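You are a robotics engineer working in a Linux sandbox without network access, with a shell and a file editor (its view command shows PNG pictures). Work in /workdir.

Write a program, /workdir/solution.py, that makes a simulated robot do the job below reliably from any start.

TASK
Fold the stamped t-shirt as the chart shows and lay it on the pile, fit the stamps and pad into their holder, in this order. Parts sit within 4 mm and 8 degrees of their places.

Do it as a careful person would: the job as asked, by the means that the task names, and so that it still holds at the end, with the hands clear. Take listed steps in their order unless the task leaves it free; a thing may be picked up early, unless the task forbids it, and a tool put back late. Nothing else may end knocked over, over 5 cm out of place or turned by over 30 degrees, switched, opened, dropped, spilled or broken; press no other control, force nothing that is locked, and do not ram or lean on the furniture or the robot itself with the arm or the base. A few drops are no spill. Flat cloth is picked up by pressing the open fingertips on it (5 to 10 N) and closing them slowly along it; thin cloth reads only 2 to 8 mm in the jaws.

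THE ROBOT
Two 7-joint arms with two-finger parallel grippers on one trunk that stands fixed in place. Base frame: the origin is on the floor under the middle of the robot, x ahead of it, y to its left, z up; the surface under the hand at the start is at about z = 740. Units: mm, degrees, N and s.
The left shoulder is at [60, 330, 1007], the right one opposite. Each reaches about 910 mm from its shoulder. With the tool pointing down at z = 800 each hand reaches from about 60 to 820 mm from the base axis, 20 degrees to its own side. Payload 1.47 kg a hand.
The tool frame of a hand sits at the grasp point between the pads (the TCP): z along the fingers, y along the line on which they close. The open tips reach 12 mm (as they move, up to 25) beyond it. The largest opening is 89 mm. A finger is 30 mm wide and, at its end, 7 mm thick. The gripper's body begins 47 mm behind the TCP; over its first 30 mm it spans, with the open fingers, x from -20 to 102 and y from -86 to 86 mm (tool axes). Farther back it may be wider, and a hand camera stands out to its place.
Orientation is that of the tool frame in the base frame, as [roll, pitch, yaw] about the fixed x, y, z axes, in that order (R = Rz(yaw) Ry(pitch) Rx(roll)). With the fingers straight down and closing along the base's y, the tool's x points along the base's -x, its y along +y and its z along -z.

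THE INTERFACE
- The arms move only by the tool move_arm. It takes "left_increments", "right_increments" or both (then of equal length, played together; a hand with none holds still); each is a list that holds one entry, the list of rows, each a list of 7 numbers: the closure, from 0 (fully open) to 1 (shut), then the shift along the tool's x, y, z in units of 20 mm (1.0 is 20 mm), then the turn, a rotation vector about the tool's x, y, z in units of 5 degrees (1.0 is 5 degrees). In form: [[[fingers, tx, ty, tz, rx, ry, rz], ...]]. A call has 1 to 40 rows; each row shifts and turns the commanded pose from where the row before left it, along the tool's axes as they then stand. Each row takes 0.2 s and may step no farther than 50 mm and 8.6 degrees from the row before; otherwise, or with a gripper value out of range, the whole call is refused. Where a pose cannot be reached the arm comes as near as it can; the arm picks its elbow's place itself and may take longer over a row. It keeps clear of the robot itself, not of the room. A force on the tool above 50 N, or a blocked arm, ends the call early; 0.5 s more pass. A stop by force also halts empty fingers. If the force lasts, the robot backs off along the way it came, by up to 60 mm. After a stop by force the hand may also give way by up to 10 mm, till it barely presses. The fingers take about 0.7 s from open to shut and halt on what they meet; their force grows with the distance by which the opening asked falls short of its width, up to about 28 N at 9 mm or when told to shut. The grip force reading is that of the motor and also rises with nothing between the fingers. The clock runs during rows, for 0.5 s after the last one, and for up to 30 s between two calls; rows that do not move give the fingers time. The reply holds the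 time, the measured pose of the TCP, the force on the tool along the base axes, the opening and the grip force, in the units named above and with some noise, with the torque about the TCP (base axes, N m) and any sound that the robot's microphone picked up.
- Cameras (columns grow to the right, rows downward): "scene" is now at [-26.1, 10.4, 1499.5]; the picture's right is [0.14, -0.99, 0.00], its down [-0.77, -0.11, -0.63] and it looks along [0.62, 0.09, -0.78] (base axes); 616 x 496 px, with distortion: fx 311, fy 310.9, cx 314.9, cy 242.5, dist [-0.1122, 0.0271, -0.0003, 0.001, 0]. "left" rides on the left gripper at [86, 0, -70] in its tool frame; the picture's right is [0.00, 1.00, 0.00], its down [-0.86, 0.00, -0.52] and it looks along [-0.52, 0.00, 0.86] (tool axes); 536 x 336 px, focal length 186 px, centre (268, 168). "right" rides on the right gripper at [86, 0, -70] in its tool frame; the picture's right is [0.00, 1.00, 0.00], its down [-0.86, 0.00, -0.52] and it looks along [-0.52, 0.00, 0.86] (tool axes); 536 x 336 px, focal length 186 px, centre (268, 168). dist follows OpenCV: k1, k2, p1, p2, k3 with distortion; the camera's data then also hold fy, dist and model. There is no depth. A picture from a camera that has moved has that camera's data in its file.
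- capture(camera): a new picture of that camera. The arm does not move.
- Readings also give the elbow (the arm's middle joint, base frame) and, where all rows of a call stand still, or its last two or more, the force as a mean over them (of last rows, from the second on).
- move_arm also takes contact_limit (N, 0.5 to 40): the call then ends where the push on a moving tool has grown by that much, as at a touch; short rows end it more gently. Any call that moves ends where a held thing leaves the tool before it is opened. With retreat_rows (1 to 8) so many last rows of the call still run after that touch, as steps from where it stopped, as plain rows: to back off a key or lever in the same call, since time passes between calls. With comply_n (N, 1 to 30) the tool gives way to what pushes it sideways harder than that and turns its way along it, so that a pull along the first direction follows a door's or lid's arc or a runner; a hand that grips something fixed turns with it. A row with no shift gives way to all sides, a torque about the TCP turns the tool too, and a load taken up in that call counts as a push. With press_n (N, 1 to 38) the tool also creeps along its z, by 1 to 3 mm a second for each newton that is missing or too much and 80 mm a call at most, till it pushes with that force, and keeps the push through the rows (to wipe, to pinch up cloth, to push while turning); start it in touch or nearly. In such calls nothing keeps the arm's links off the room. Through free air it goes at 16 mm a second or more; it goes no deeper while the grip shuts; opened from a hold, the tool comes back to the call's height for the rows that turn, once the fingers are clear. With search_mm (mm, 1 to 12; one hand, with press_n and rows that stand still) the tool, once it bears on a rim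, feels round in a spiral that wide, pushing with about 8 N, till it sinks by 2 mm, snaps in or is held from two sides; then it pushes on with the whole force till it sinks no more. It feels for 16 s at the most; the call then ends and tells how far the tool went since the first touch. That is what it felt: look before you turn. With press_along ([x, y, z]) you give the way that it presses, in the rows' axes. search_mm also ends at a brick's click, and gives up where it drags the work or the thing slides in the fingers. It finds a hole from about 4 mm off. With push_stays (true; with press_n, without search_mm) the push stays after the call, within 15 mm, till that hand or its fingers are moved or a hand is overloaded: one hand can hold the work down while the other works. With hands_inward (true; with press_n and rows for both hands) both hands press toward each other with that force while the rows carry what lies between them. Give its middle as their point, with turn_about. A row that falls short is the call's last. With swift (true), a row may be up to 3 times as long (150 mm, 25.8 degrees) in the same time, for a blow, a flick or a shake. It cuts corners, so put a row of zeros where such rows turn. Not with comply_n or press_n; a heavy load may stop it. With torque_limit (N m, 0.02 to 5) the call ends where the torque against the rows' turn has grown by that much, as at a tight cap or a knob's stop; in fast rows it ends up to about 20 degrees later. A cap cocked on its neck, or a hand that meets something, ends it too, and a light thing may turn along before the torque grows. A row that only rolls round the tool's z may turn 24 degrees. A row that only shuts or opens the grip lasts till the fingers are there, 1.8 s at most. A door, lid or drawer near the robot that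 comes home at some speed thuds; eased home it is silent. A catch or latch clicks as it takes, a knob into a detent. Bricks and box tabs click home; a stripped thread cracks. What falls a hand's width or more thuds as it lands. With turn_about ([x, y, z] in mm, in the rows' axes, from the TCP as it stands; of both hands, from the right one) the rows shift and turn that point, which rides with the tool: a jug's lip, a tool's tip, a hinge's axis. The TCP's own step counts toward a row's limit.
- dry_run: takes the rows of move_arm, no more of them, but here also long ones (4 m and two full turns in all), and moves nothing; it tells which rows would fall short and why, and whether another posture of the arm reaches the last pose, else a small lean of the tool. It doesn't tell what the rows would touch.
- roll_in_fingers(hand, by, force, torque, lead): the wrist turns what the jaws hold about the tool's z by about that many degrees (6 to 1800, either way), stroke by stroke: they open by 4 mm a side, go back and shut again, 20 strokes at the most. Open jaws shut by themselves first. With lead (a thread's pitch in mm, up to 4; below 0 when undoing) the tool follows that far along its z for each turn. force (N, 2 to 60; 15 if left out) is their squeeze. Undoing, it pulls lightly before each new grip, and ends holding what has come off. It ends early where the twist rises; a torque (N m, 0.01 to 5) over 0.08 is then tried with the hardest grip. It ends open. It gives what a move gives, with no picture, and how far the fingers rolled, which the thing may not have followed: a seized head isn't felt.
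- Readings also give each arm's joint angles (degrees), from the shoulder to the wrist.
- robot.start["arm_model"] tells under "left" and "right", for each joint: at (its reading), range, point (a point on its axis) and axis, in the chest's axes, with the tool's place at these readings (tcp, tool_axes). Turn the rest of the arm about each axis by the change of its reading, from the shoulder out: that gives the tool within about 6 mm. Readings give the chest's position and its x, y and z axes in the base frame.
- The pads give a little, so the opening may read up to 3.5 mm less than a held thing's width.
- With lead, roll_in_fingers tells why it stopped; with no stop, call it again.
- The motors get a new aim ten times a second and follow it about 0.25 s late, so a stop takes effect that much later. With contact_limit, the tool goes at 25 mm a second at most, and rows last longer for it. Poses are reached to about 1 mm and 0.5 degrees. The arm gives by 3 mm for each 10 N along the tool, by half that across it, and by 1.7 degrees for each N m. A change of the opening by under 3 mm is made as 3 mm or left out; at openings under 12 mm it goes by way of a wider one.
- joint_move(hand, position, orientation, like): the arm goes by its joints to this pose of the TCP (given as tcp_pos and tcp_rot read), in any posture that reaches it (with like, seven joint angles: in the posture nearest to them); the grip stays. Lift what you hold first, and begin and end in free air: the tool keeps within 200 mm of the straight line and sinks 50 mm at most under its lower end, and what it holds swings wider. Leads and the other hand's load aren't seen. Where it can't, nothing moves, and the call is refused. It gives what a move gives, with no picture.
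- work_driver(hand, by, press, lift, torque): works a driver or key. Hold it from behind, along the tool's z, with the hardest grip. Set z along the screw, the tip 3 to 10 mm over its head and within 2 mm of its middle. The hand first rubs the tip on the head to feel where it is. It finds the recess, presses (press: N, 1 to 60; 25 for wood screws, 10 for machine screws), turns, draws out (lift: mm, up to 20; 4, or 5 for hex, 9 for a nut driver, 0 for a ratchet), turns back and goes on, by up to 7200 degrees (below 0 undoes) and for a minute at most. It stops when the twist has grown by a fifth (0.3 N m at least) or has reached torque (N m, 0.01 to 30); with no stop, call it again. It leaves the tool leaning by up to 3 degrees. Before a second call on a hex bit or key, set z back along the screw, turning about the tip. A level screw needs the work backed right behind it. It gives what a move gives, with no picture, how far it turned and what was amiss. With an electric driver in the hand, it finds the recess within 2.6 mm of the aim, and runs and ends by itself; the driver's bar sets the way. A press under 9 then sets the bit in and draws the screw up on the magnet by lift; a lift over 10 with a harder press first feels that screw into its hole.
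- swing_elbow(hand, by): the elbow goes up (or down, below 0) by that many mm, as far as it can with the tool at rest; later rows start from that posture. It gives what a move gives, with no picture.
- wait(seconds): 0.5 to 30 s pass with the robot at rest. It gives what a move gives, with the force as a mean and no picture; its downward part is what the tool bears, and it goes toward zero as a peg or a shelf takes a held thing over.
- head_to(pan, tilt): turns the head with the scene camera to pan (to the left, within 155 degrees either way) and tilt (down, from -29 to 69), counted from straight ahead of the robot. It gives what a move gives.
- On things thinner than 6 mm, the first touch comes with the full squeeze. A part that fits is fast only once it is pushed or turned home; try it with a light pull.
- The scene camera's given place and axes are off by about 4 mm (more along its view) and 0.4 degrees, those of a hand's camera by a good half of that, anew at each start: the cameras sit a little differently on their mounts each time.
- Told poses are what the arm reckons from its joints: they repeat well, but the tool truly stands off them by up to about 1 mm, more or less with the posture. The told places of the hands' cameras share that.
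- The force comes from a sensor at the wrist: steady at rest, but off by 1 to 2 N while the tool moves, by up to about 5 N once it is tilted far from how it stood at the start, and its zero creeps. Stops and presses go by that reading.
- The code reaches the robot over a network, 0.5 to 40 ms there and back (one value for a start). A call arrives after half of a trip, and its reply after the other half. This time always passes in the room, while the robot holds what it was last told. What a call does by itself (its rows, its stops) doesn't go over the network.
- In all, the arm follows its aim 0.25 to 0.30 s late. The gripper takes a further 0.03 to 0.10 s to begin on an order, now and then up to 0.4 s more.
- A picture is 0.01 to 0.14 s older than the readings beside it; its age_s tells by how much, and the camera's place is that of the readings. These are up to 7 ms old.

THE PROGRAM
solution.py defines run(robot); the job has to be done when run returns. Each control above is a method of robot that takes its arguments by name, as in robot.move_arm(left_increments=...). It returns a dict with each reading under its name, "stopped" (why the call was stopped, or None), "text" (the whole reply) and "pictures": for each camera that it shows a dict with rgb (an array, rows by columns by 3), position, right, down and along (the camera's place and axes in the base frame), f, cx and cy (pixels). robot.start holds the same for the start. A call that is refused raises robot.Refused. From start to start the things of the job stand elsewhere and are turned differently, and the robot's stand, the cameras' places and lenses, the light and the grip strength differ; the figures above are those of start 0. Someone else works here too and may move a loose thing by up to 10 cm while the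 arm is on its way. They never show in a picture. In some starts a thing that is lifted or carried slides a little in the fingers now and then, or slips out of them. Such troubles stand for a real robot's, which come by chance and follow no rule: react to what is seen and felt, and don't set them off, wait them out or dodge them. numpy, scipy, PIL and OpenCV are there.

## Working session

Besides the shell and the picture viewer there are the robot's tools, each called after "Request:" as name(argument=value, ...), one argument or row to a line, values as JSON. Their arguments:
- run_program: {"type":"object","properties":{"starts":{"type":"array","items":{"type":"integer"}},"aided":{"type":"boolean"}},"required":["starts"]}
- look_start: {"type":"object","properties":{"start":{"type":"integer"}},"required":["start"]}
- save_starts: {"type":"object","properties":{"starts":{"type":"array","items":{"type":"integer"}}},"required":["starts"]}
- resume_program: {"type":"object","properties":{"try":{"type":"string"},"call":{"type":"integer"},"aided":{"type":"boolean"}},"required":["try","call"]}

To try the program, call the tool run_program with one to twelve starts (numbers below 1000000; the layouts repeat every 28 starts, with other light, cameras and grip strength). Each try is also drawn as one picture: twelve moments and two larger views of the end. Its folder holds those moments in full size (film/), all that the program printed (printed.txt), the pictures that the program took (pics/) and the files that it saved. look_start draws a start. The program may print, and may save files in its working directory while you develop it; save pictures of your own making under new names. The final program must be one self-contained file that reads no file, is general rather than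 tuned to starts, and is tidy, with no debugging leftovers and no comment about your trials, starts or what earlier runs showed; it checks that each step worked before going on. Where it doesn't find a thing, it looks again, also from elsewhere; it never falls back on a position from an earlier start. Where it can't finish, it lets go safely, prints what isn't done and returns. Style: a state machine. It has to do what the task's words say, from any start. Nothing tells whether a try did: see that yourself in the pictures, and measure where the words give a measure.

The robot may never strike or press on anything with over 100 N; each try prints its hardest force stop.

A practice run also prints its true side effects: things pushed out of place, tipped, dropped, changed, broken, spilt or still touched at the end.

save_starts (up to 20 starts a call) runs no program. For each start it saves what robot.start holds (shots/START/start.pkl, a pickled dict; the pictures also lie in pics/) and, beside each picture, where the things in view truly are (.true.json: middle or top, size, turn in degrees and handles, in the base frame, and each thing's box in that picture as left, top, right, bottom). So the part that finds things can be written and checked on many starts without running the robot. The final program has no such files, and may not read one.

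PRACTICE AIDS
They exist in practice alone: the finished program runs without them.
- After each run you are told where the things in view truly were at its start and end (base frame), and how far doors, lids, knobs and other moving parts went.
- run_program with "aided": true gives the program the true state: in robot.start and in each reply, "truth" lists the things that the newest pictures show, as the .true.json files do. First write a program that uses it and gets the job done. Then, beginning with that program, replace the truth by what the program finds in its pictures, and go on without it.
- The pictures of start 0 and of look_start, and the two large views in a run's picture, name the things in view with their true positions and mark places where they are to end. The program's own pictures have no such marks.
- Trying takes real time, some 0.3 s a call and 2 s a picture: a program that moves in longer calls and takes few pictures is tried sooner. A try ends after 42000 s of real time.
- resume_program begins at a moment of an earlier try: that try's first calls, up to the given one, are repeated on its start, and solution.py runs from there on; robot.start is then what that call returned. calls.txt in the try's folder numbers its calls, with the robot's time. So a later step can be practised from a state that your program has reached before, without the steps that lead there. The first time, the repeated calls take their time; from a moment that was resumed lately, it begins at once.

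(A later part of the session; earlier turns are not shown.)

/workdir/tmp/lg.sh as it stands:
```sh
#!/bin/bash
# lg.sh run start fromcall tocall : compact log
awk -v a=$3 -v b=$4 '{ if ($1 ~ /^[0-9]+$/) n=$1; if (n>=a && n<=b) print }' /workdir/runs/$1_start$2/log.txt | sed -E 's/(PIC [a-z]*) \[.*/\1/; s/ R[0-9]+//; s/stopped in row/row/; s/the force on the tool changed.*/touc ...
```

View /workdir/tmp/a.png

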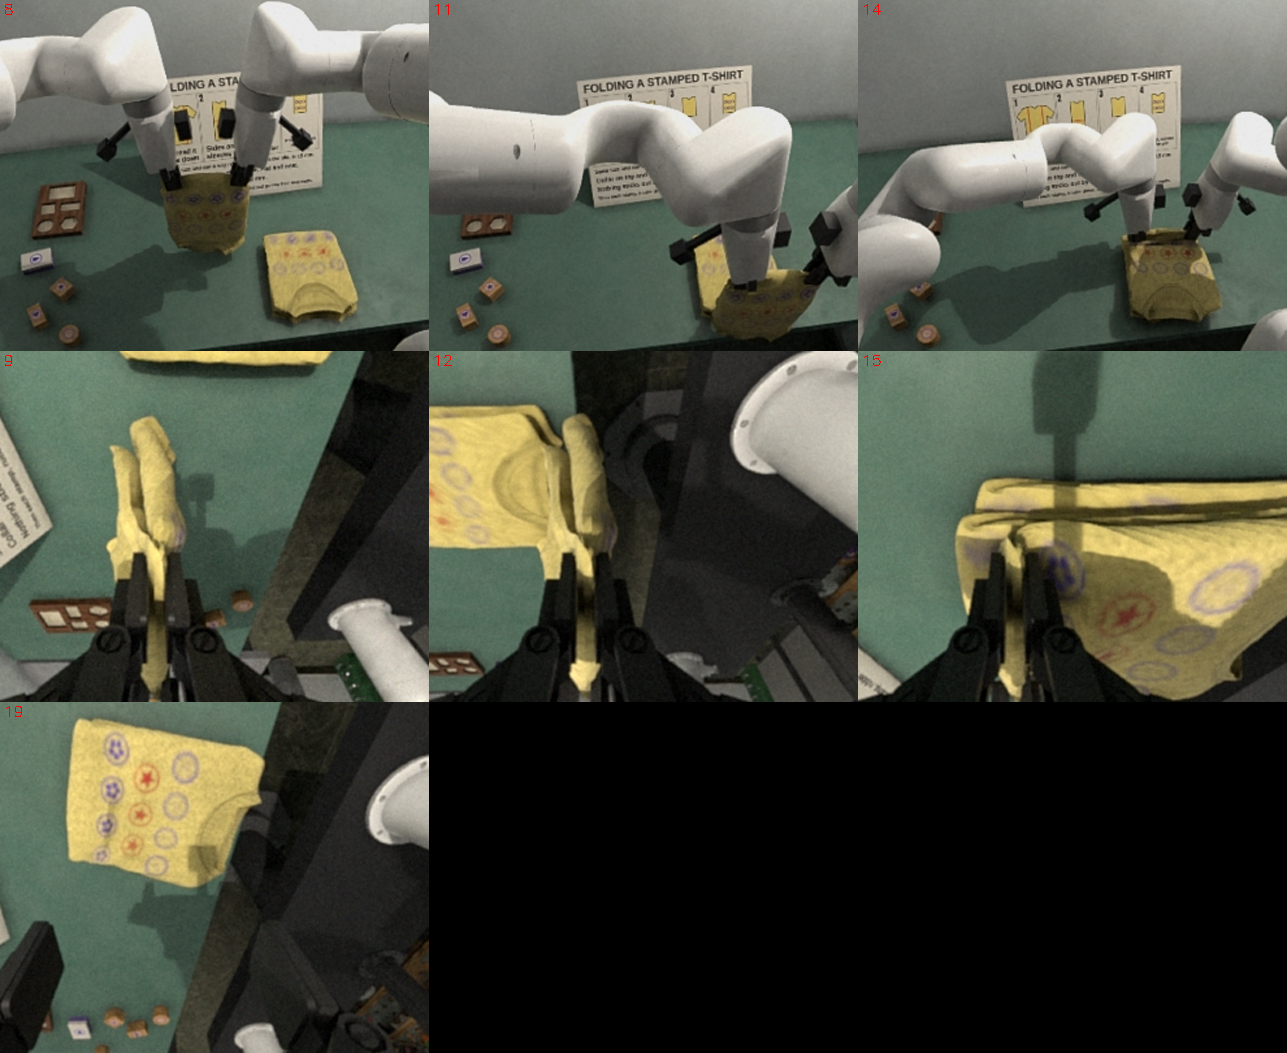

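```bash
cd /workdir
tmp/lg.sh 017 372 97 110 150; echo; tmp/lg.sh 017 385 89 100 170; echo; grep -n -B7 -A3 'TROUBLE stopped' runs/017_start368/log.txt | sed -E 's/ R[0-9]+//' | cut -c1-190 | head -30
```

```text
97 look_toward PIC scene
98 travel<pinch 15 t182 l[569, 188, 901] j[7, -2, 175] o40.4 F[0, 0, 0] r[244, 155, 834] j[50, -28, 91] o40.0 F[0, 0, 0] 
99 pinch 3 t184 l[570, 188, 774] j[2, -2, 175] o40.4 F[0, 0, 0] r[239, 155, 774] j[43, -34, 95] o40.0 F[0, 0, 0] 
100 pinch 40 t192 l[566, 169, 767] j[46, -40, -59] o8.5 F[-7, -1, 7] r[244, 142, 768] j[42, -35, 95] o6.8 F[5, 1, 7] 
101 pinch 12 t196 l[571, 169, 767] j[57, -52, -132] o2.3 F[0, 2, 7] r[239, 139, 764] j[42, -35, 96] o0.0 F[2, 2, 5] 
!! TROUBLE a pinch missed the cloth
102 let_go 1 t197 l[571, 169, 768] j[57, -51, -132] o17.6 F[0, -1, 2] 
103 let_go 1 t199 r[239, 139, 766] j[43, -35, 96] o15.6 F[0, 1, 2] 
104 let_go 6 t201 l[569, 169, 868] j[67, -40, -138] o18.5 F[0, 0, 0] r[238, 138, 870] j[53, -20, 86] o16.0 F[0, 0, 0] 
105 let_go 3 t202 l[569, 169, 869] j[67, -40, -138] o59.5 F[0, 0, 0] r[238, 138, 870] j[53, -20, 86] o60.1 F[0, 0, 0] 
== FOLD_SIDES call 105 t 202
106 rest 3 t204 r[238, 7, 870] j[54, 16, 52] o60.1 F[0, 0, 0] 
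107 travel<rest 13 t207 l[170, 731, 904] j[53, 10, -128] o59.5 F[0, 0, 0] r[168, -694, 907] j[-8, -3, 66] o60.1 F[0, 0, 0] 
108 rest joint_move t209 l[170, 730, 904] j[-2, 0, -120] o59.5 F[0, 0, 0] 
109 look_toward PIC scene
== FLATTEN call 109 t 209
110 look_toward PIC scene
  .. hem None
  .. tips [([272, 25], -146, 0.31), ([602, -68], -47, 0.33), ([509, -62], -138, 0.33), ([444, 278], 99, 0.36), ([622, 215], 58, 0.41), ([649, 110], -2
  .. hem None
== OPEN_OUT call 110 t 209

89 travel<pinch 11 t159 l[272, 129, 834] j[51, 35, -65] o40.4 F[0, 0, 0] r[313, -123, 842] j[55, 30, -81] o40.4 F[0, 0, 0] 
90 pinch 2 t160 l[272, 129, 774] j[62, 31, -61] o40.4 F[-1, 0, 0] r[312, -124, 774] j[71, 14, -68] o40.4 F[0, 0, 0] 
91 pinch 10 t162 l[290, 131, 766] j[66, 22, -58] o3.1 F[-2, 0, 5] r[330, -120, 768] j[70, -8, -54] o2.9 F[0, 1, 4] 
92 abreast 16 t166 l[587, 186, 1213] j[41, -16, -67] o3.1 F[-1, 0, 0] r[586, -86, 1212] j[58, -28, -53] o2.9 F[0, 0, 0] 
93 abreast 16 t171 l[261, 186, 809] j[48, 40, -82] o3.1 F[0, -1, 0] r[261, -84, 811] j[70, 41, -68] o2.9 F[0, 1, 0] 
94 abreast 2 t172 l[219, 185, 774] j[27, 26, -64] o3.1 F[0, -1, 0] r[218, -85, 775] j[77, 46, -65] o2.9 F[0, 0, 0] 
95 release 7 t173 l[207, 186, 774] j[24, 25, -60] o30.0 F[0, 0, 0] r[204, -85, 775] j[75, 49, -64] o30.0 F[0, 0, 0] 
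  .. ["left hand out of reach, approached as far as the arm can: row 3 (row 3: the arm would meet the robot's body; short by 3.0 mm and 0.0 degrees)"]
!! TROUBLE the left hand fell short
96 let_go 6 t175 l[207, 187, 874] j[18, 17, -59] o30.0 F[0, 0, 0] r[204, -84, 875] j[53, 41, -63] o30.0 F[0, 0, 0] 
97 let_go 3 t176 l[207, 187, 874] j[18, 17, -59] o60.0 F[-1, 0, 0] r[203, -84, 874] j[53, 41, -63] o60.0 F[0, 0, 0] 
== FLATTEN call 97 t 176
98 travel<rest 11 t180 l[171, 730, 904] j[-27, -4, -43] o60.0 F[0, 0, 0] r[172, -678, 906] j[14, 5, -34] o60.0 F[0, 0, 0] 
99 rest joint_move t182 l[171, 730, 904] j[-3, 0, -46] o60.0 F[0, 0, 0] 
100 look_toward PIC scene
  .. hem None
  .. tips [([209, 206], 127, 0.35), ([596, -102], -48, 0.37), ([466, 231], 118, 0.38), ([534, -152], -61, 0.39), ([486, -152], -116, 0.39), ([204, -96], -142, 0.4), ([574
  .. hem (200.4,48.7,-0.5)

37-  .. plan ('holder(677.8,-210.6,82.0)', 'holder(516.0,280.0,0.0)', 'right', 270, -16)
38-29 travel<approach<carry<set_aside 13 t46 r[691, -297, 905] j[12, 10, -88] o88.8 F[0, 0, -2] 
39-30 sight<approach<carry<set_aside PIC right [[622, -595, 741], [580, -543, 741], [553, -510, 745], [679, -654, 741]] neck [587, -477, 741] top 813.0
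40-  .. sight holder(677.5,-210.1,82.0)
41-31 carry<set_aside<clear 5 t48 r[702, -218, 794] j[13, 9, -83] o88.8 F[0, 0, -2] 
42-32 carry<set_aside<clear 1 t50 r[702, -218, 772] j[13, 9, -84] o88.8 F[-1, 0, 0] 
43-33 grip<carry<set_aside<clear 1 t51 r[704, -217, 784] j[13, 9, -83] o0.0 F[-2, 0, 0] STOP stopped in row 1 (right hand): the force on the tool passed its limit at 50 N (the reading
44:!! TROUBLE stopped in row 1 (right hand): the force on the tool passed its limit at 50 N (the readings are from after the stop); the commanded pose is now the measured one
45-34 let_go 1 t52 r[705, -216, 785] j[13, 9, -83] o16.1 F[0, 1, 0] 
46-35 let_go 5 t54 l[170, 730, 904] j[-4, -1, -119] o88.8 F[-1, 0, 1] r[705, -217, 872] j[14, 8, -81] o16.1 F[-1, 0, -2] 
47-36 let_go 3 t55 l[170, 730, 904] j[-4, -1, -119] o60.0 F[-1, 0, 1] r[705, -217, 872] j[14, 8, -81] o60.4 F[-1, 0, -1] 
```

```bash
cd /workdir && for s in 385 387 371; do echo "#### $s"; awk '/^== RETURN_PILE/{p=1} /^== RETURN_HOLDER/{p=0} p' runs/017_start$s/log.txt | grep -v 'PIC\|let_go\|close_view\|^==\|rest' | sed -E 's/ R[0-9]+//; s/ F\[[^]]*\]//g; s/ o[0-9.]+//g; s/<return_pile//; s/hand out of reach, approached as far as the arm can//' | cut -c1-175 | head -34; done
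```

```text
#### 385
  .. sight_pile pile(440.4,-171.8,-544.7)
165 travel<shove 20 t335 l[452, -33, 830] j[56, -25, -38] r[429, -311, 829] j[-39, 13, -98] 
166 shove 3 t336 l[452, -33, 759] j[45, -33, -34] r[430, -310, 759] j[-36, 40, -120] 
167 shove 16 t340 l[340, -128, 758] j[17, -35, 63] r[541, -216, 759] j[-24, 25, -163] 
168 shove 7 t342 l[308, -130, 829] j[21, -27, 66] r[572, -214, 829] j[-26, 20, -164] 
  .. shove ([('left', 270, 180, 12), ('right', 450, 180, 12)], '(440.4,-171.8,-544.7)', '(440.4,-171.8,-468.0)')
  .. sight_pile pile(442.3,-173.1,-468.4)
174 travel<shove 6 t352 r[492, -22, 829] j[-18, 2, -36] 
175 shove 3 t353 r[492, -23, 760] j[-16, 4, -36] 
176 shove 13 t356 r[476, -71, 830] j[-20, 0, -38] 
  .. shove ([('right', 180, 0, 12)], '(442.3,-173.1,-468.4)', '(426.6,-220.6,-468.4)')
  .. sight_pile pile(426.3,-219.6,-107.5)
179 travel<shove 16 t363 l[472, -68, 829] j[49, -22, -53] r[377, -371, 829] j[-62, -22, -70] 
180 shove 3 t365 l[474, -70, 759] j[42, -28, -50] r[379, -370, 759] j[-96, -12, -80] 
181 shove 16 t369 l[327, -137, 760] j[16, -29, 44] r[525, -303, 761] j[-122, -37, -114] 
182 shove 6 t370 l[305, -117, 830] j[22, -20, 38] r[546, -322, 831] j[-116, -30, -120] 
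  .. shove ([('left', 180, 180, 12), ('right', 360, 180, 12)], '(426.3,-219.6,-107.5)', '(426.3,-219.6,-40.1)')
  .. sight_pile pile(423.9,-220.2,-399.5)
189 travel<shove 17 t391 l[512, -113, 828] j[49, -28, -73] r[337, -327, 828] j[57, 63, 79] 
190 shove 3 t393 l[512, -113, 760] j[45, -31, -73] r[336, -328, 760] j[56, 64, 76] 
191 shove 16 t397 l[410, -82, 782] j[40, -26, -20] r[436, -358, 783] j[48, 10, 66] 
192 shove 2 t399 l[410, -83, 828] j[46, -20, -23] r[436, -358, 830] j[49, 20, 60] 
  .. shove ([('left', 90, 180, 12), ('right', 270, 0, 12)], '(423.9,-220.2,-399.5)', '(423.9,-220.2,-354.5)')
  .. sight_pile pile(420.7,-220.6,-355.2)
196 travel<shove 13 t409 r[409, -82, 830] j[57, -29, -34] 
197 shove 3 t410 r[409, -82, 759] j[47, -42, -24] 
198 shove 16 t415 r[427, -376, 760] j[37, -36, -47] 
199 shove 8 t417 r[431, -390, 829] j[39, -15, -63] 
  .. shove ([('right', 90, 0, 12)], '(420.7,-220.6,4.8)', '(383.1,-521.2,-20.1)')
  .. sight_pile pile(381.7,-522.3,-382.3)
202 travel<shove 9 t422 r[234, -464, 830] j[-62, -66, -139] 
203 shove 3 t423 r[236, -464, 800] j[-85, -90, -134] 
  .. ["right : row 2 (row 2: the arm would meet the robot's body; short by 16.0 mm and 0.0 degrees)"]
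!! TROUBLE the right hand fell short
#### 387
  .. sight_pile pile(436.5,-280.8,-544.4)
144 travel<shove 20 t284 l[448, -141, 829] j[55, -38, -23] r[425, -419, 829] j[-4, 17, 62] 
145 shove 3 t286 l[447, -142, 760] j[48, -43, -21] r[427, -420, 759] j[-2, 25, 55] 
146 shove 16 t289 l[335, -237, 758] j[26, -40, 68] r[538, -324, 761] j[7, 2, 21] 
147 shove 7 t292 l[304, -240, 830] j[30, -36, 74] r[568, -323, 830] j[7, 1, 17] 
  .. shove ([('left', 270, 180, 12), ('right', 450, 0, 12)], '(436.5,-280.8,-544.4)', '(436.5,-280.8,-468.0)')
  .. sight_pile pile(436.2,-278.7,-469.3)
153 travel<shove 17 t305 l[492, -128, 830] j[49, -30, -48] r[384, -428, 829] j[5, 21, 71] 
154 shove 3 t306 l[488, -129, 758] j[44, -34, -47] r[385, -428, 759] j[5, 28, 63] 
155 shove 16 t310 l[338, -196, 760] j[20, -33, 46] r[534, -364, 761] j[11, 3, 32] 
156 shove 10 t313 l[286, -231, 830] j[18, -27, 71] r[586, -328, 831] j[14, -3, 20] 
  .. shove ([('left', 180, 180, 12), ('right', 360, 0, 12)], '(436.2,-278.7,-469.3)', '(436.2,-278.7,-378.0)')
  .. sight_pile pile(435.6,-277.0,-379.3)
162 travel<shove 9 t325 r[482, -146, 831] j[27, -19, -31] 
163 shove 3 t326 r[482, -145, 760] j[23, -26, -24] 
164 shove 16 t330 r[404, -386, 759] j[12, -30, -60] 
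165 shove 5 t331 r[408, -357, 829] j[16, -15, -68] 
  .. shove ([('right', 90, 0, 12)], '(435.6,-277.0,-19.3)', '(387.5,-493.3,-8.8)')
  .. sight_pile pile(378.7,-493.7,-373.8)
168 travel<shove 18 t338 r[225, -457, 872] j[26, 36, 128] 
  .. ["right : row 18 (row 18: the arm would meet the robot's body; short by 42.0 mm and 0.0 degrees)"]
!! TROUBLE the right hand fell short
  .. sight_pile pile(376.6,-495.4,-374.5)
173 travel<shove 8 t344 r[223, -456, 875] j[26, 35, 128] 
  .. ["right : row 7 (row 7: the arm would meet the robot's body; short by 4.0 mm and 0.0 degrees)"]
!! TROUBLE the right hand fell short
  .. sight_pile pile(376.2,-495.8,-375.1)
178 travel<shove 8 t352 r[224, -455, 878] j[26, 36, 129] 
  .. ["right : row 7 (row 7: the arm would meet the robot's body; short by 7.0 mm and 0.0 degrees)"]
!! TROUBLE the right hand fell short
  .. sight_pile pile(376.5,-495.7,-375.0)
183 travel<shove 8 t360 r[224, -454, 877] j[26, 36, 128] 
  .. ["right : row 7 (row 7: the arm would meet the robot's body; short by 5.0 mm and 0.0 degrees)"]
!! TROUBLE the right hand fell short
#### 371
  .. sight_pile pile(463.1,-399.4,-186.0)
212 travel<shove 20 t411 l[483, -259, 832] j[59, -50, -25] r[448, -537, 828] j[-21, 20, 50] 
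213 shove 3 t413 l[476, -262, 759] j[55, -52, -24] r[450, -537, 759] j[-18, 27, 43] 
214 shove 16 t417 l[362, -355, 759] j[38, -52, 63] r[564, -444, 760] j[-6, 7, 6] 
215 shove 7 t419 l[331, -357, 829] j[41, -50, 69] r[595, -442, 830] j[-5, 4, 3] 
  .. shove ([('left', 270, 180, 12), ('right', 450, 0, 12)], '(463.1,-399.4,-186.0)', '(463.1,-399.4,-108.0)')
  .. sight_pile pile(465.5,-401.0,251.2)
220 travel<shove 18 t430 l[517, -249, 831] j[58, -36, -50] r[413, -551, 829] j[-15, 18, 59] 
221 shove 3 t431 l[519, -247, 763] j[54, -37, -51] r[415, -550, 760] j[-13, 27, 52] 
222 shove 16 t435 l[429, -275, 761] j[37, -46, 8] r[500, -524, 760] j[-7, 17, 34] 
223 shove 16 t439 l[349, -339, 761] j[15, -47, 72] r[578, -460, 760] j[0, 3, 10] 
224 shove 8 t441 l[316, -341, 786] j[14, -45, 79] r[610, -460, 805] j[1, 2, 7] 
  .. ['left : row 7 (row 7: the arm would meet the other arm; short by 20.0 mm and 0.0 degrees)']
!! TROUBLE the left hand fell short
  .. ['left : row 1 (row 1: the arm would meet the other arm; short by 14.0 mm and 0.0 degrees)']
  .. sight_pile pile(463.7,-400.3,-22.0)
232 travel<shove 14 t456 r[317, -341, 830] j[-23, -33, -136] 
233 shove 3 t457 r[318, -342, 759] j[-12, -57, -117] 
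234 shove 16 t461 r[484, -409, 759] j[-5, -10, -159] 
235 shove 3 t462 r[484, -409, 829] j[-4, -7, -162] 
  .. shove ([('right', 180, 0, 12)], '(463.7,-400.3,-22.0)', '(630.6,-467.9,-22.0)')
  .. sight_pile pile(636.0,-463.8,-19.5)
238 travel<shove 6 t466 r[682, -332, 831] j[-6, -8, -63] 
239 shove 3 t467 r[682, -332, 759] j[-6, -8, -62] 
240 shove 16 t471 r[596, -616, 758] j[-7, -11, -96] 
241 shove 16 t476 r[570, -808, 827] j[-7, -6, -105] 
  .. shove ([('right', 90, 0, 12)], '(636.0,-463.8,-19.5)', '(517.1,-935.3,-22.3)')
  .. sight_pile pile(523.5,-932.8,-22.3)
```

```bash
cd /workdir && wc -l src/*.py
```

```text
  160 src/a_head.py
  259 src/b_arms.py
  330 src/c_vision.py
   73 src/d_table.py
  118 src/e_cloth.py
  242 src/f_scene.py
  225 src/g_carry.py
  150 src/g_pile.py
  189 src/h_fold.py
  184 src/i_job.py
 1930 total
```

```bash
cd /workdir && cat src/a_head.py src/b_arms.py
```

```text
"""Fold the stamped t-shirt onto its pile, then fit the stamps and the ink pad into their holder.

The shirt needs both hands, so it is folded in a work zone that both arms reach. Whatever stands
in that zone is set aside first. The pile is drawn up to the folded shirt and pushed back with it.
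Units are mm, degrees and N, in the base frame.
"""
import contextlib
import heapq
import itertools
import math
from dataclasses import dataclass, field, replace
from enum import Enum
from functools import cached_property

import cv2
import numpy as np
from scipy import ndimage, optimize
from scipy.spatial.transform import Rotation

TABLE = 740.0
LEFT, RIGHT = HANDS = ('left', 'right')
SIDE = {LEFT: 1, RIGHT: -1}
OTHER = {LEFT: RIGHT, RIGHT: LEFT}


class Trouble(Exception):
    """A step did not work."""


# ---------------------------------------------------------------- plane geometry

def heading(angle):
    return np.array([math.cos(math.radians(angle)), math.sin(math.radians(angle))])


def bearing(vector):
    return math.degrees(math.atan2(vector[1], vector[0]))


def length(vector):
    return float(np.linalg.norm(vector))


def unit(vector):
    return np.asarray(vector, float) / max(length(vector), 1e-9)


def wrap(angle, period=360.0):
    return (angle + period / 2) % period - period / 2


def raised(xy, z):
    """Points of the plane, put at height z."""
    xy = np.asarray(xy, float)
    return np.concatenate([xy, np.broadcast_to(z, xy.shape[:-1])[..., None]], axis=-1)


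@dataclass(frozen=True)
class Frame:
    """A place on the table: u runs along its angle, v to the left of that."""
    origin: np.ndarray
    angle: float = 0.0

    @property
    def u(self):
        return heading(self.angle)

    @property
    def v(self):
        return heading(self.angle + 90)

    def at(self, local):
        return self.origin + np.asarray(local, float) @ np.array([self.u, self.v])

    def local(self, xy):
        return (np.asarray(xy, float) - self.origin) @ np.array([self.u, self.v]).T

    def shifted(self, local, turn=0.0):
        return Frame(self.at(local), self.angle + turn)

    def near(self, other, distance, turn):
        return length(self.origin - other.origin) < distance and abs(wrap(self.angle - other.angle)) < turn


def rectangle(along, across):
    return np.array([[1, -1], [1, 1], [-1, 1], [-1, -1]]) * [along / 2, across / 2]


def regular(sides, flats):
    radius = flats / 2 / math.cos(math.pi / sides)
    return np.array([radius * heading(360 * (k + 0.5) / sides) for k in range(sides)])


def edge_samples(outline, spacing):
    """Points along a counter-clockwise outline, with their outward normals."""
    points, normals = [], []
    for start, end in zip(outline, np.roll(outline, -1, axis=0)):
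        count = max(1, round(length(end - start) / spacing))
        points += [start + (end - start) * (k + 0.5) / count for k in range(count)]
        normals += [heading(bearing(end - start) - 90)] * count
    return np.array(points), np.array(normals)


def gap_to(outline, points):
    """The least distance of these points from a polygon; below 0 inside it."""
    polygon = np.float32(outline)
    return min(-cv2.pointPolygonTest(polygon, (float(x), float(y)), True) for x, y in points)


# ---------------------------------------------------------------- the things of the job

@dataclass(frozen=True, eq=False)
class Shape:
    """An upright prism. A grip is (angle of the closing line, width, middle)."""
    name: str
    outline: np.ndarray
    height: float
    period: int
    grips: tuple = ()
    well: tuple = ()


def grips_across(*widths):
    """Grips through the middle, on evenly spaced pairs of faces."""
    return tuple((180 * k / len(widths), width, (0, 0)) for k, width in enumerate(widths))


SQUARE = Shape('square stamp', rectangle(37, 37), 28, 90, grips_across(37, 37), (0.5, 31.0))
ROUND = Shape('round stamp', regular(36, 40), 28, 60, grips_across(40, 40, 40), (-58.0, 31.0))
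HEXAGON = Shape('hexagon stamp', regular(6, 39), 28, 60, grips_across(39, 39, 39), (-58.0, -28.7))
OBLONG = Shape('oblong stamp', rectangle(28, 50), 28, 180, grips_across(28, 50), (0.3, -27.5))
PAD = Shape('ink pad', rectangle(48, 70), 22, 180, grips_across(48, 70), (56.5, -0.6))
PARTS = (SQUARE, ROUND, HEXAGON, OBLONG, PAD)
HOLDER = Shape('holder', rectangle(180, 124), 17, 360, ((90, 73.5, (0.5, -25.2)),))
WELL_DEPTH = 9.0
WELL_PLAY = 1.0
PILE_LENGTH, PILE_WIDTH, STACK_HEIGHT = 224.0, 186.0, 62.0
PILE = Shape('pile', rectangle(PILE_LENGTH, PILE_WIDTH), 40, 360)
PRINT_MARKS = np.array([(u, v) for u in (0, -87) for v in (-66, -22, 22, 66)] + [(-45, v) for v in (-44, 0, 44)])
PLAIN_MARKS = np.array([(u, v) for u in (40, 70) for v in (-66, -22, 22, 66)])
HEM_WIDTH, SHIRT_LENGTH = 310.0, 430.0
CHART_HEIGHT, CHART_SLOPE = 265.0, 0.36


@dataclass(eq=False)
class Item:
    """A rigid thing and where it stands."""
    shape: Shape
    frame: Frame
    foot: float = TABLE

    @property
    def top(self):
        return raised(self.frame.origin, self.foot + self.shape.height)

    @property
    def outline(self):
        return self.frame.at(self.shape.outline)


# ---------------------------------------------------------------- the arms

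SHOULDER = {hand: np.array([60.0, 330.0 * SIDE[hand], 1007.0]) for hand in HANDS}
REST_JOINTS = [-73.0, -10.0, 0.0, 138.0, 0.0, 52.0]
WRIST_BACK, WRIST_ASIDE, WRIST_REACH = 247.0, 76.0, 634.0
FULL_OPENING = 88.7
TIP = 24.0
CAMERA = np.array([86.0, 0.0, -70.0 - TIP])
BODY = np.array([*itertools.product((-15, 15), (-30, 30), (0,)), *itertools.product((-20, 102), (-86, 86), (-71,)),
                 *itertools.product((115,), (-45, 45), (-94,)), *itertools.product((-45, 45), (-45, 45), (-130, -250))])


def tips_short(opening):
    """How far the fingertips draw back from their shut place at this opening."""
    swing = math.asin(max(opening / 2 - 8.9, 0) / 55)
    return max(TIP - (55 * math.cos(swing) - 30.0), 0.0)


@dataclass(frozen=True)
class Pose:
    """A hand, told by its shut fingertips.

    At yaw 0 the fingers close along y and the camera is on the robot's side. The lean is a level
    vector: the way in which the fingers point, and by how many degrees. An opening of None stays.
    """
    point: np.ndarray
    yaw: float
    lean: np.ndarray = field(default_factory=lambda: np.zeros(2))
    opening: float = None

    @cached_property
    def axes(self):
        leaning = Rotation.from_rotvec([self.lean[1], -self.lean[0], 0], degrees=True)
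        return (leaning * Rotation.from_euler('yz', [180, self.yaw], degrees=True)).as_matrix()

    @property
    def tcp(self):
        return self.point - TIP * self.axes[:, 2]

    def at(self, local):
        return self.point + np.asarray(local, float) @ self.axes.T

    def moved(self, shift, **changes):
        return replace(self, point=self.point + np.asarray(shift, float), **changes)

    def lifted(self, by, **changes):
        return self.moved([0, 0, by], **changes)

    def toward(self, goal, share):
        return Pose(self.point + (goal.point - self.point) * share, self.yaw + (goal.yaw - self.yaw) * share,
                    self.lean + (goal.lean - self.lean) * share, goal.opening)


def azimuth(hand, point):
    return bearing(point[:2] - SHOULDER[hand][:2])


def twist(hand, pose):
    """The roll of the wrist; its stops are near 0 and 360, with the camera toward the shoulder."""
    return (pose.yaw - azimuth(hand, pose.point)) % 360


def in_reach(hand, pose):
    along = pose.axes[:, 2]
    wrist = pose.tcp - WRIST_BACK * along - SHOULDER[hand]
    return length(wrist - WRIST_ASIDE * unit(wrist - (wrist @ along) * along)) < WRIST_REACH


def cramped(pose):
    """Whether the wrist would come too near the robot's trunk or shoulders."""
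    wrist = pose.at((0, 0, -250))[:2]
    return wrist[0] < 235 - 0.2 * abs(wrist[1]) or min(length(wrist - SHOULDER[hand][:2]) for hand in HANDS) < 150


def stretched(hand, pose, way=None):
    """The pose, leaning as far as its reach needs: outward, or else along the given way."""
    way = heading(azimuth(hand, pose.point)) if way is None else way
    for angle in range(0, 60, 2):
        leaning = replace(pose, lean=pose.lean + angle * way)
        if in_reach(hand, leaning):
            break
    return leaning


def squarely(hand, pose):
    """The pose, leaning as far as its reach needs, but only so that both fingertips stay level."""
    way = heading(pose.yaw)
    return stretched(hand, pose, way if way @ heading(azimuth(hand, pose.point)) > 0 else -way)


def looking(hand, target, distance, yaw):
    """The pose in which the hand's camera has a target in the part of its picture that the fingers leave free."""
    pose = Pose(target, yaw, opening=FULL_OPENING)
    for _ in range(4):
        point = target - pose.axes @ (CAMERA + distance * unit([-0.27, 0, 1]))
        pose = stretched(hand, Pose(point, yaw, opening=FULL_OPENING))
    return pose


class Arms:
    """Moves the hands through poses and keeps the newest readings."""

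    def __init__(self, robot):
        self.robot = robot
        self.readings = robot.start
        self.asked = {hand: self.opening(hand) for hand in HANDS}
        self.resting = {LEFT: np.array([170.0, 730.0, 880.0]), RIGHT: np.array([170.0, -630.0, 880.0])}
        self.clearance = lambda points: math.inf

    def call(self, control, **arguments):
        try:
            self.readings = getattr(self.robot, control)(**arguments)
        except self.robot.Refused as refusal:
            self.readings = self.robot.wait(seconds=0.5)
            raise Trouble(f'{control} was refused: {refusal}') from refusal
        return self.readings['stopped']

    def opening(self, hand):
        return self.readings[hand + '_opening']

    def pose(self, hand):
        axes = Rotation.from_euler('xyz', self.readings[hand + '_tcp_rot'], degrees=True).as_matrix()
        point = np.array(self.readings[hand + '_tcp_pos']) + TIP * axes[:, 2]
        lean = unit(axes[:2, 2]) * math.degrees(math.acos(min(1.0, -axes[2, 2])))
        upright = Pose(point, 0, lean).axes.T @ axes
        yaw = -bearing(upright[:2, 0])
        rolled = azimuth(hand, point) + 180 + SIDE[hand] * self.readings[hand + '_joint angles'][6]
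        return Pose(point, rolled + wrap(yaw - rolled), lean, self.asked[hand])

    def next_pose(self, hand, last, goal):
        """The goal, leaning into reach and away from the chart, with a yaw that avoids the wrist's stops on the way."""
        facing, slack = azimuth(hand, goal.point), 15 if last.opening else 100
        rolls = [roll for roll in twist(hand, goal) + np.array([-360, 0, 360]) if -slack < roll < 360 + slack]
        roll = np.clip(min(rolls, key=lambda roll: abs(facing + roll - last.yaw)), 6, 354)
        pose = stretched(hand, replace(goal, yaw=facing + roll,
                                       opening=last.opening if goal.opening is None else goal.opening))
        while self.clearance(pose.at(BODY[4:])) < 4 and pose.lean[0] < 34:
            pose = replace(pose, lean=pose.lean + [2, 0])
        return pose

    @staticmethod
    def rows(poses):
        rows = []
        for before, after in zip(poses, poses[1:]):
            axes = before.axes
            shift = axes.T @ (after.tcp - before.tcp) / 20
            turn = Rotation.from_matrix(axes.T @ after.axes).as_rotvec(degrees=True) / 5
            closure = np.clip(1 - after.opening / FULL_OPENING, 0, 1)
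            rows.append([float(value) for value in (closure, *shift, *turn)])
        return rows

    @staticmethod
    def between(hand, last, goal, share, curved):
        """A pose on the straight way, or on a curve round the shoulder."""
        pose = last.toward(goal, share)
        if not curved:
            return pose
        centre = SHOULDER[hand][:2]
        radius, angle = np.dot([1 - share, share], [(length(end.point[:2] - centre), azimuth(hand, end.point))
                                                    for end in (last, goal)])
        return replace(pose, point=raised(centre + radius * heading(angle), pose.point[2]))

    def follow(self, ways, step=45.0, turn=8.0, curved=False, **options):
        """Takes each hand through its poses, both in step. Tells why it stopped, or None."""
        paths = {hand: [self.pose(hand)] for hand in ways}
        for index in range(max(len(way) for way in ways.values())):
            legs = {hand: (path[-1], self.next_pose(hand, path[-1], ways[hand][min(index, len(ways[hand]) - 1)]))
                    for hand, path in paths.items()}
            count = max(math.ceil(max(length(goal.point - last.point) / step, 0.5,
                                      (abs(goal.yaw - last.yaw) + length(goal.lean - last.lean)) / turn))
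                        for last, goal in legs.values())
            for hand, (last, goal) in legs.items():
                paths[hand] += [self.between(hand, last, goal, (k + 1) / count, curved) for k in range(count)]
        size = 40 if options.keys() & {'press_n', 'swift'} else 16
        for first in range(0, max(len(path) for path in paths.values()) - 1, size):
            parts = {hand: path[first:first + size + 1] for hand, path in paths.items()}
            self.asked.update({hand: part[-1].opening for hand, part in parts.items()})
            stopped = self.call('move_arm', **options,
                                **{hand + '_increments': [self.rows(part)] for hand, part in parts.items()})
            if stopped:
                return stopped
        for hand, path in paths.items():
            if 'press_n' not in options and length(self.pose(hand).point - path[-1].point) > 25:
                return f'the {hand} hand fell short'
        return None

    def move(self, ways, **options):
        stopped = self.follow(ways, **options)
        if stopped:
            raise Trouble(stopped)

    def way_to(self, hand, goal, height):
        """Poses that lead to a goal at a safe height, drawn in toward the robot as far as the chart needs."""
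        start, end = (pose.lifted(max(height - pose.point[2], 0)) for pose in (self.pose(hand), goal))
        end = self.next_pose(hand, start, end)
        for back in (0, 60, 130, 220):
            drawn_in = [pose.moved([-np.clip(pose.point[0] - 250, 0, back), 0, 0]) for pose in (start, end) if back]
            way = [start, *drawn_in, end]
            if all(self.clearance(self.between(hand, last, following, share, True).at(BODY)) > 0
                   for last, following in zip(way, way[1:]) for share in np.linspace(0.1, 0.9, 9)):
                break
        return way + [goal]

    def travel(self, goals, height=TABLE + 110):
        """Brings empty hands briskly to their goals."""
        self.move({hand: self.way_to(hand, goal, height) for hand, goal in goals.items()},
                  step=70, turn=18, curved=True, swift=True)

    def askew(self, hand):
        """How far the arm's links have rolled out of their upright plane."""
        return np.abs(self.readings[hand + '_joint angles'])[[2, 4]].max()

    def rest(self, *hands):
        """Takes hands out of the way and out of the head's view, and sets their elbows upright.

        A hand that stands under the other arm first comes out sideways.
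        """
        goals, (near, far) = {}, sorted(HANDS, key=lambda hand: self.pose(hand).point[0])
        ahead, aside, _ = self.pose(far).point - self.pose(near).point
        if near in hands and ahead > 150 and abs(aside) < 150:
            self.follow({near: [self.pose(near).moved([0, 130 * SIDE[near], 0])]})
        for hand in hands:
            now, point = self.pose(hand), self.resting[hand]
            if length(now.point - point) > 20:
                goals[hand] = Pose(point, azimuth(hand, point) + np.clip(now.yaw - azimuth(hand, now.point), 60, 300))
        if goals:
            self.travel(goals)
        for hand in hands:
            if self.askew(hand) > 25:
                with contextlib.suppress(Trouble):
                    self.call('joint_move', hand=hand, position=self.readings[hand + '_tcp_pos'],
                              orientation=self.readings[hand + '_tcp_rot'],
                              like=REST_JOINTS + [float(SIDE[hand] * (twist(hand, self.pose(hand)) - 180))])

    def lift_off(self, hand, height):
        """Raises an empty hand. A first call may end where the fingers part from something soft."""
        way = {hand: [self.pose(hand).lifted(height)]}
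        if self.follow(way, step=16):
            self.move(way, step=16)

    def touch_down(self, hand, depth, force):
        """Lowers the hand until it meets something; tells whether it did."""
        return bool(self.follow({hand: [self.pose(hand).lifted(-depth)]}, step=4, contact_limit=force))

    def grip(self, hand, opening):
        self.move({hand: [replace(self.pose(hand), opening=opening)]})

    def let_go(self):
        """Sets down what the hands hold, opens them and lifts them clear."""
        for hand in HANDS:
            if self.asked[hand] == 0 and self.opening(hand) > 15:
                self.touch_down(hand, self.pose(hand).point[2] - TABLE, 4)
            if self.asked[hand] == 0:
                self.follow({hand: [replace(self.pose(hand), opening=min(self.opening(hand) + 16, FULL_OPENING))]})
        self.follow({hand: [self.pose(hand).lifted(max(TABLE + 110 - self.pose(hand).point[2], 0))] for hand in HANDS},
                    step=20)
        self.follow({hand: [replace(self.pose(hand), opening=60)] * 3 for hand in HANDS})
```

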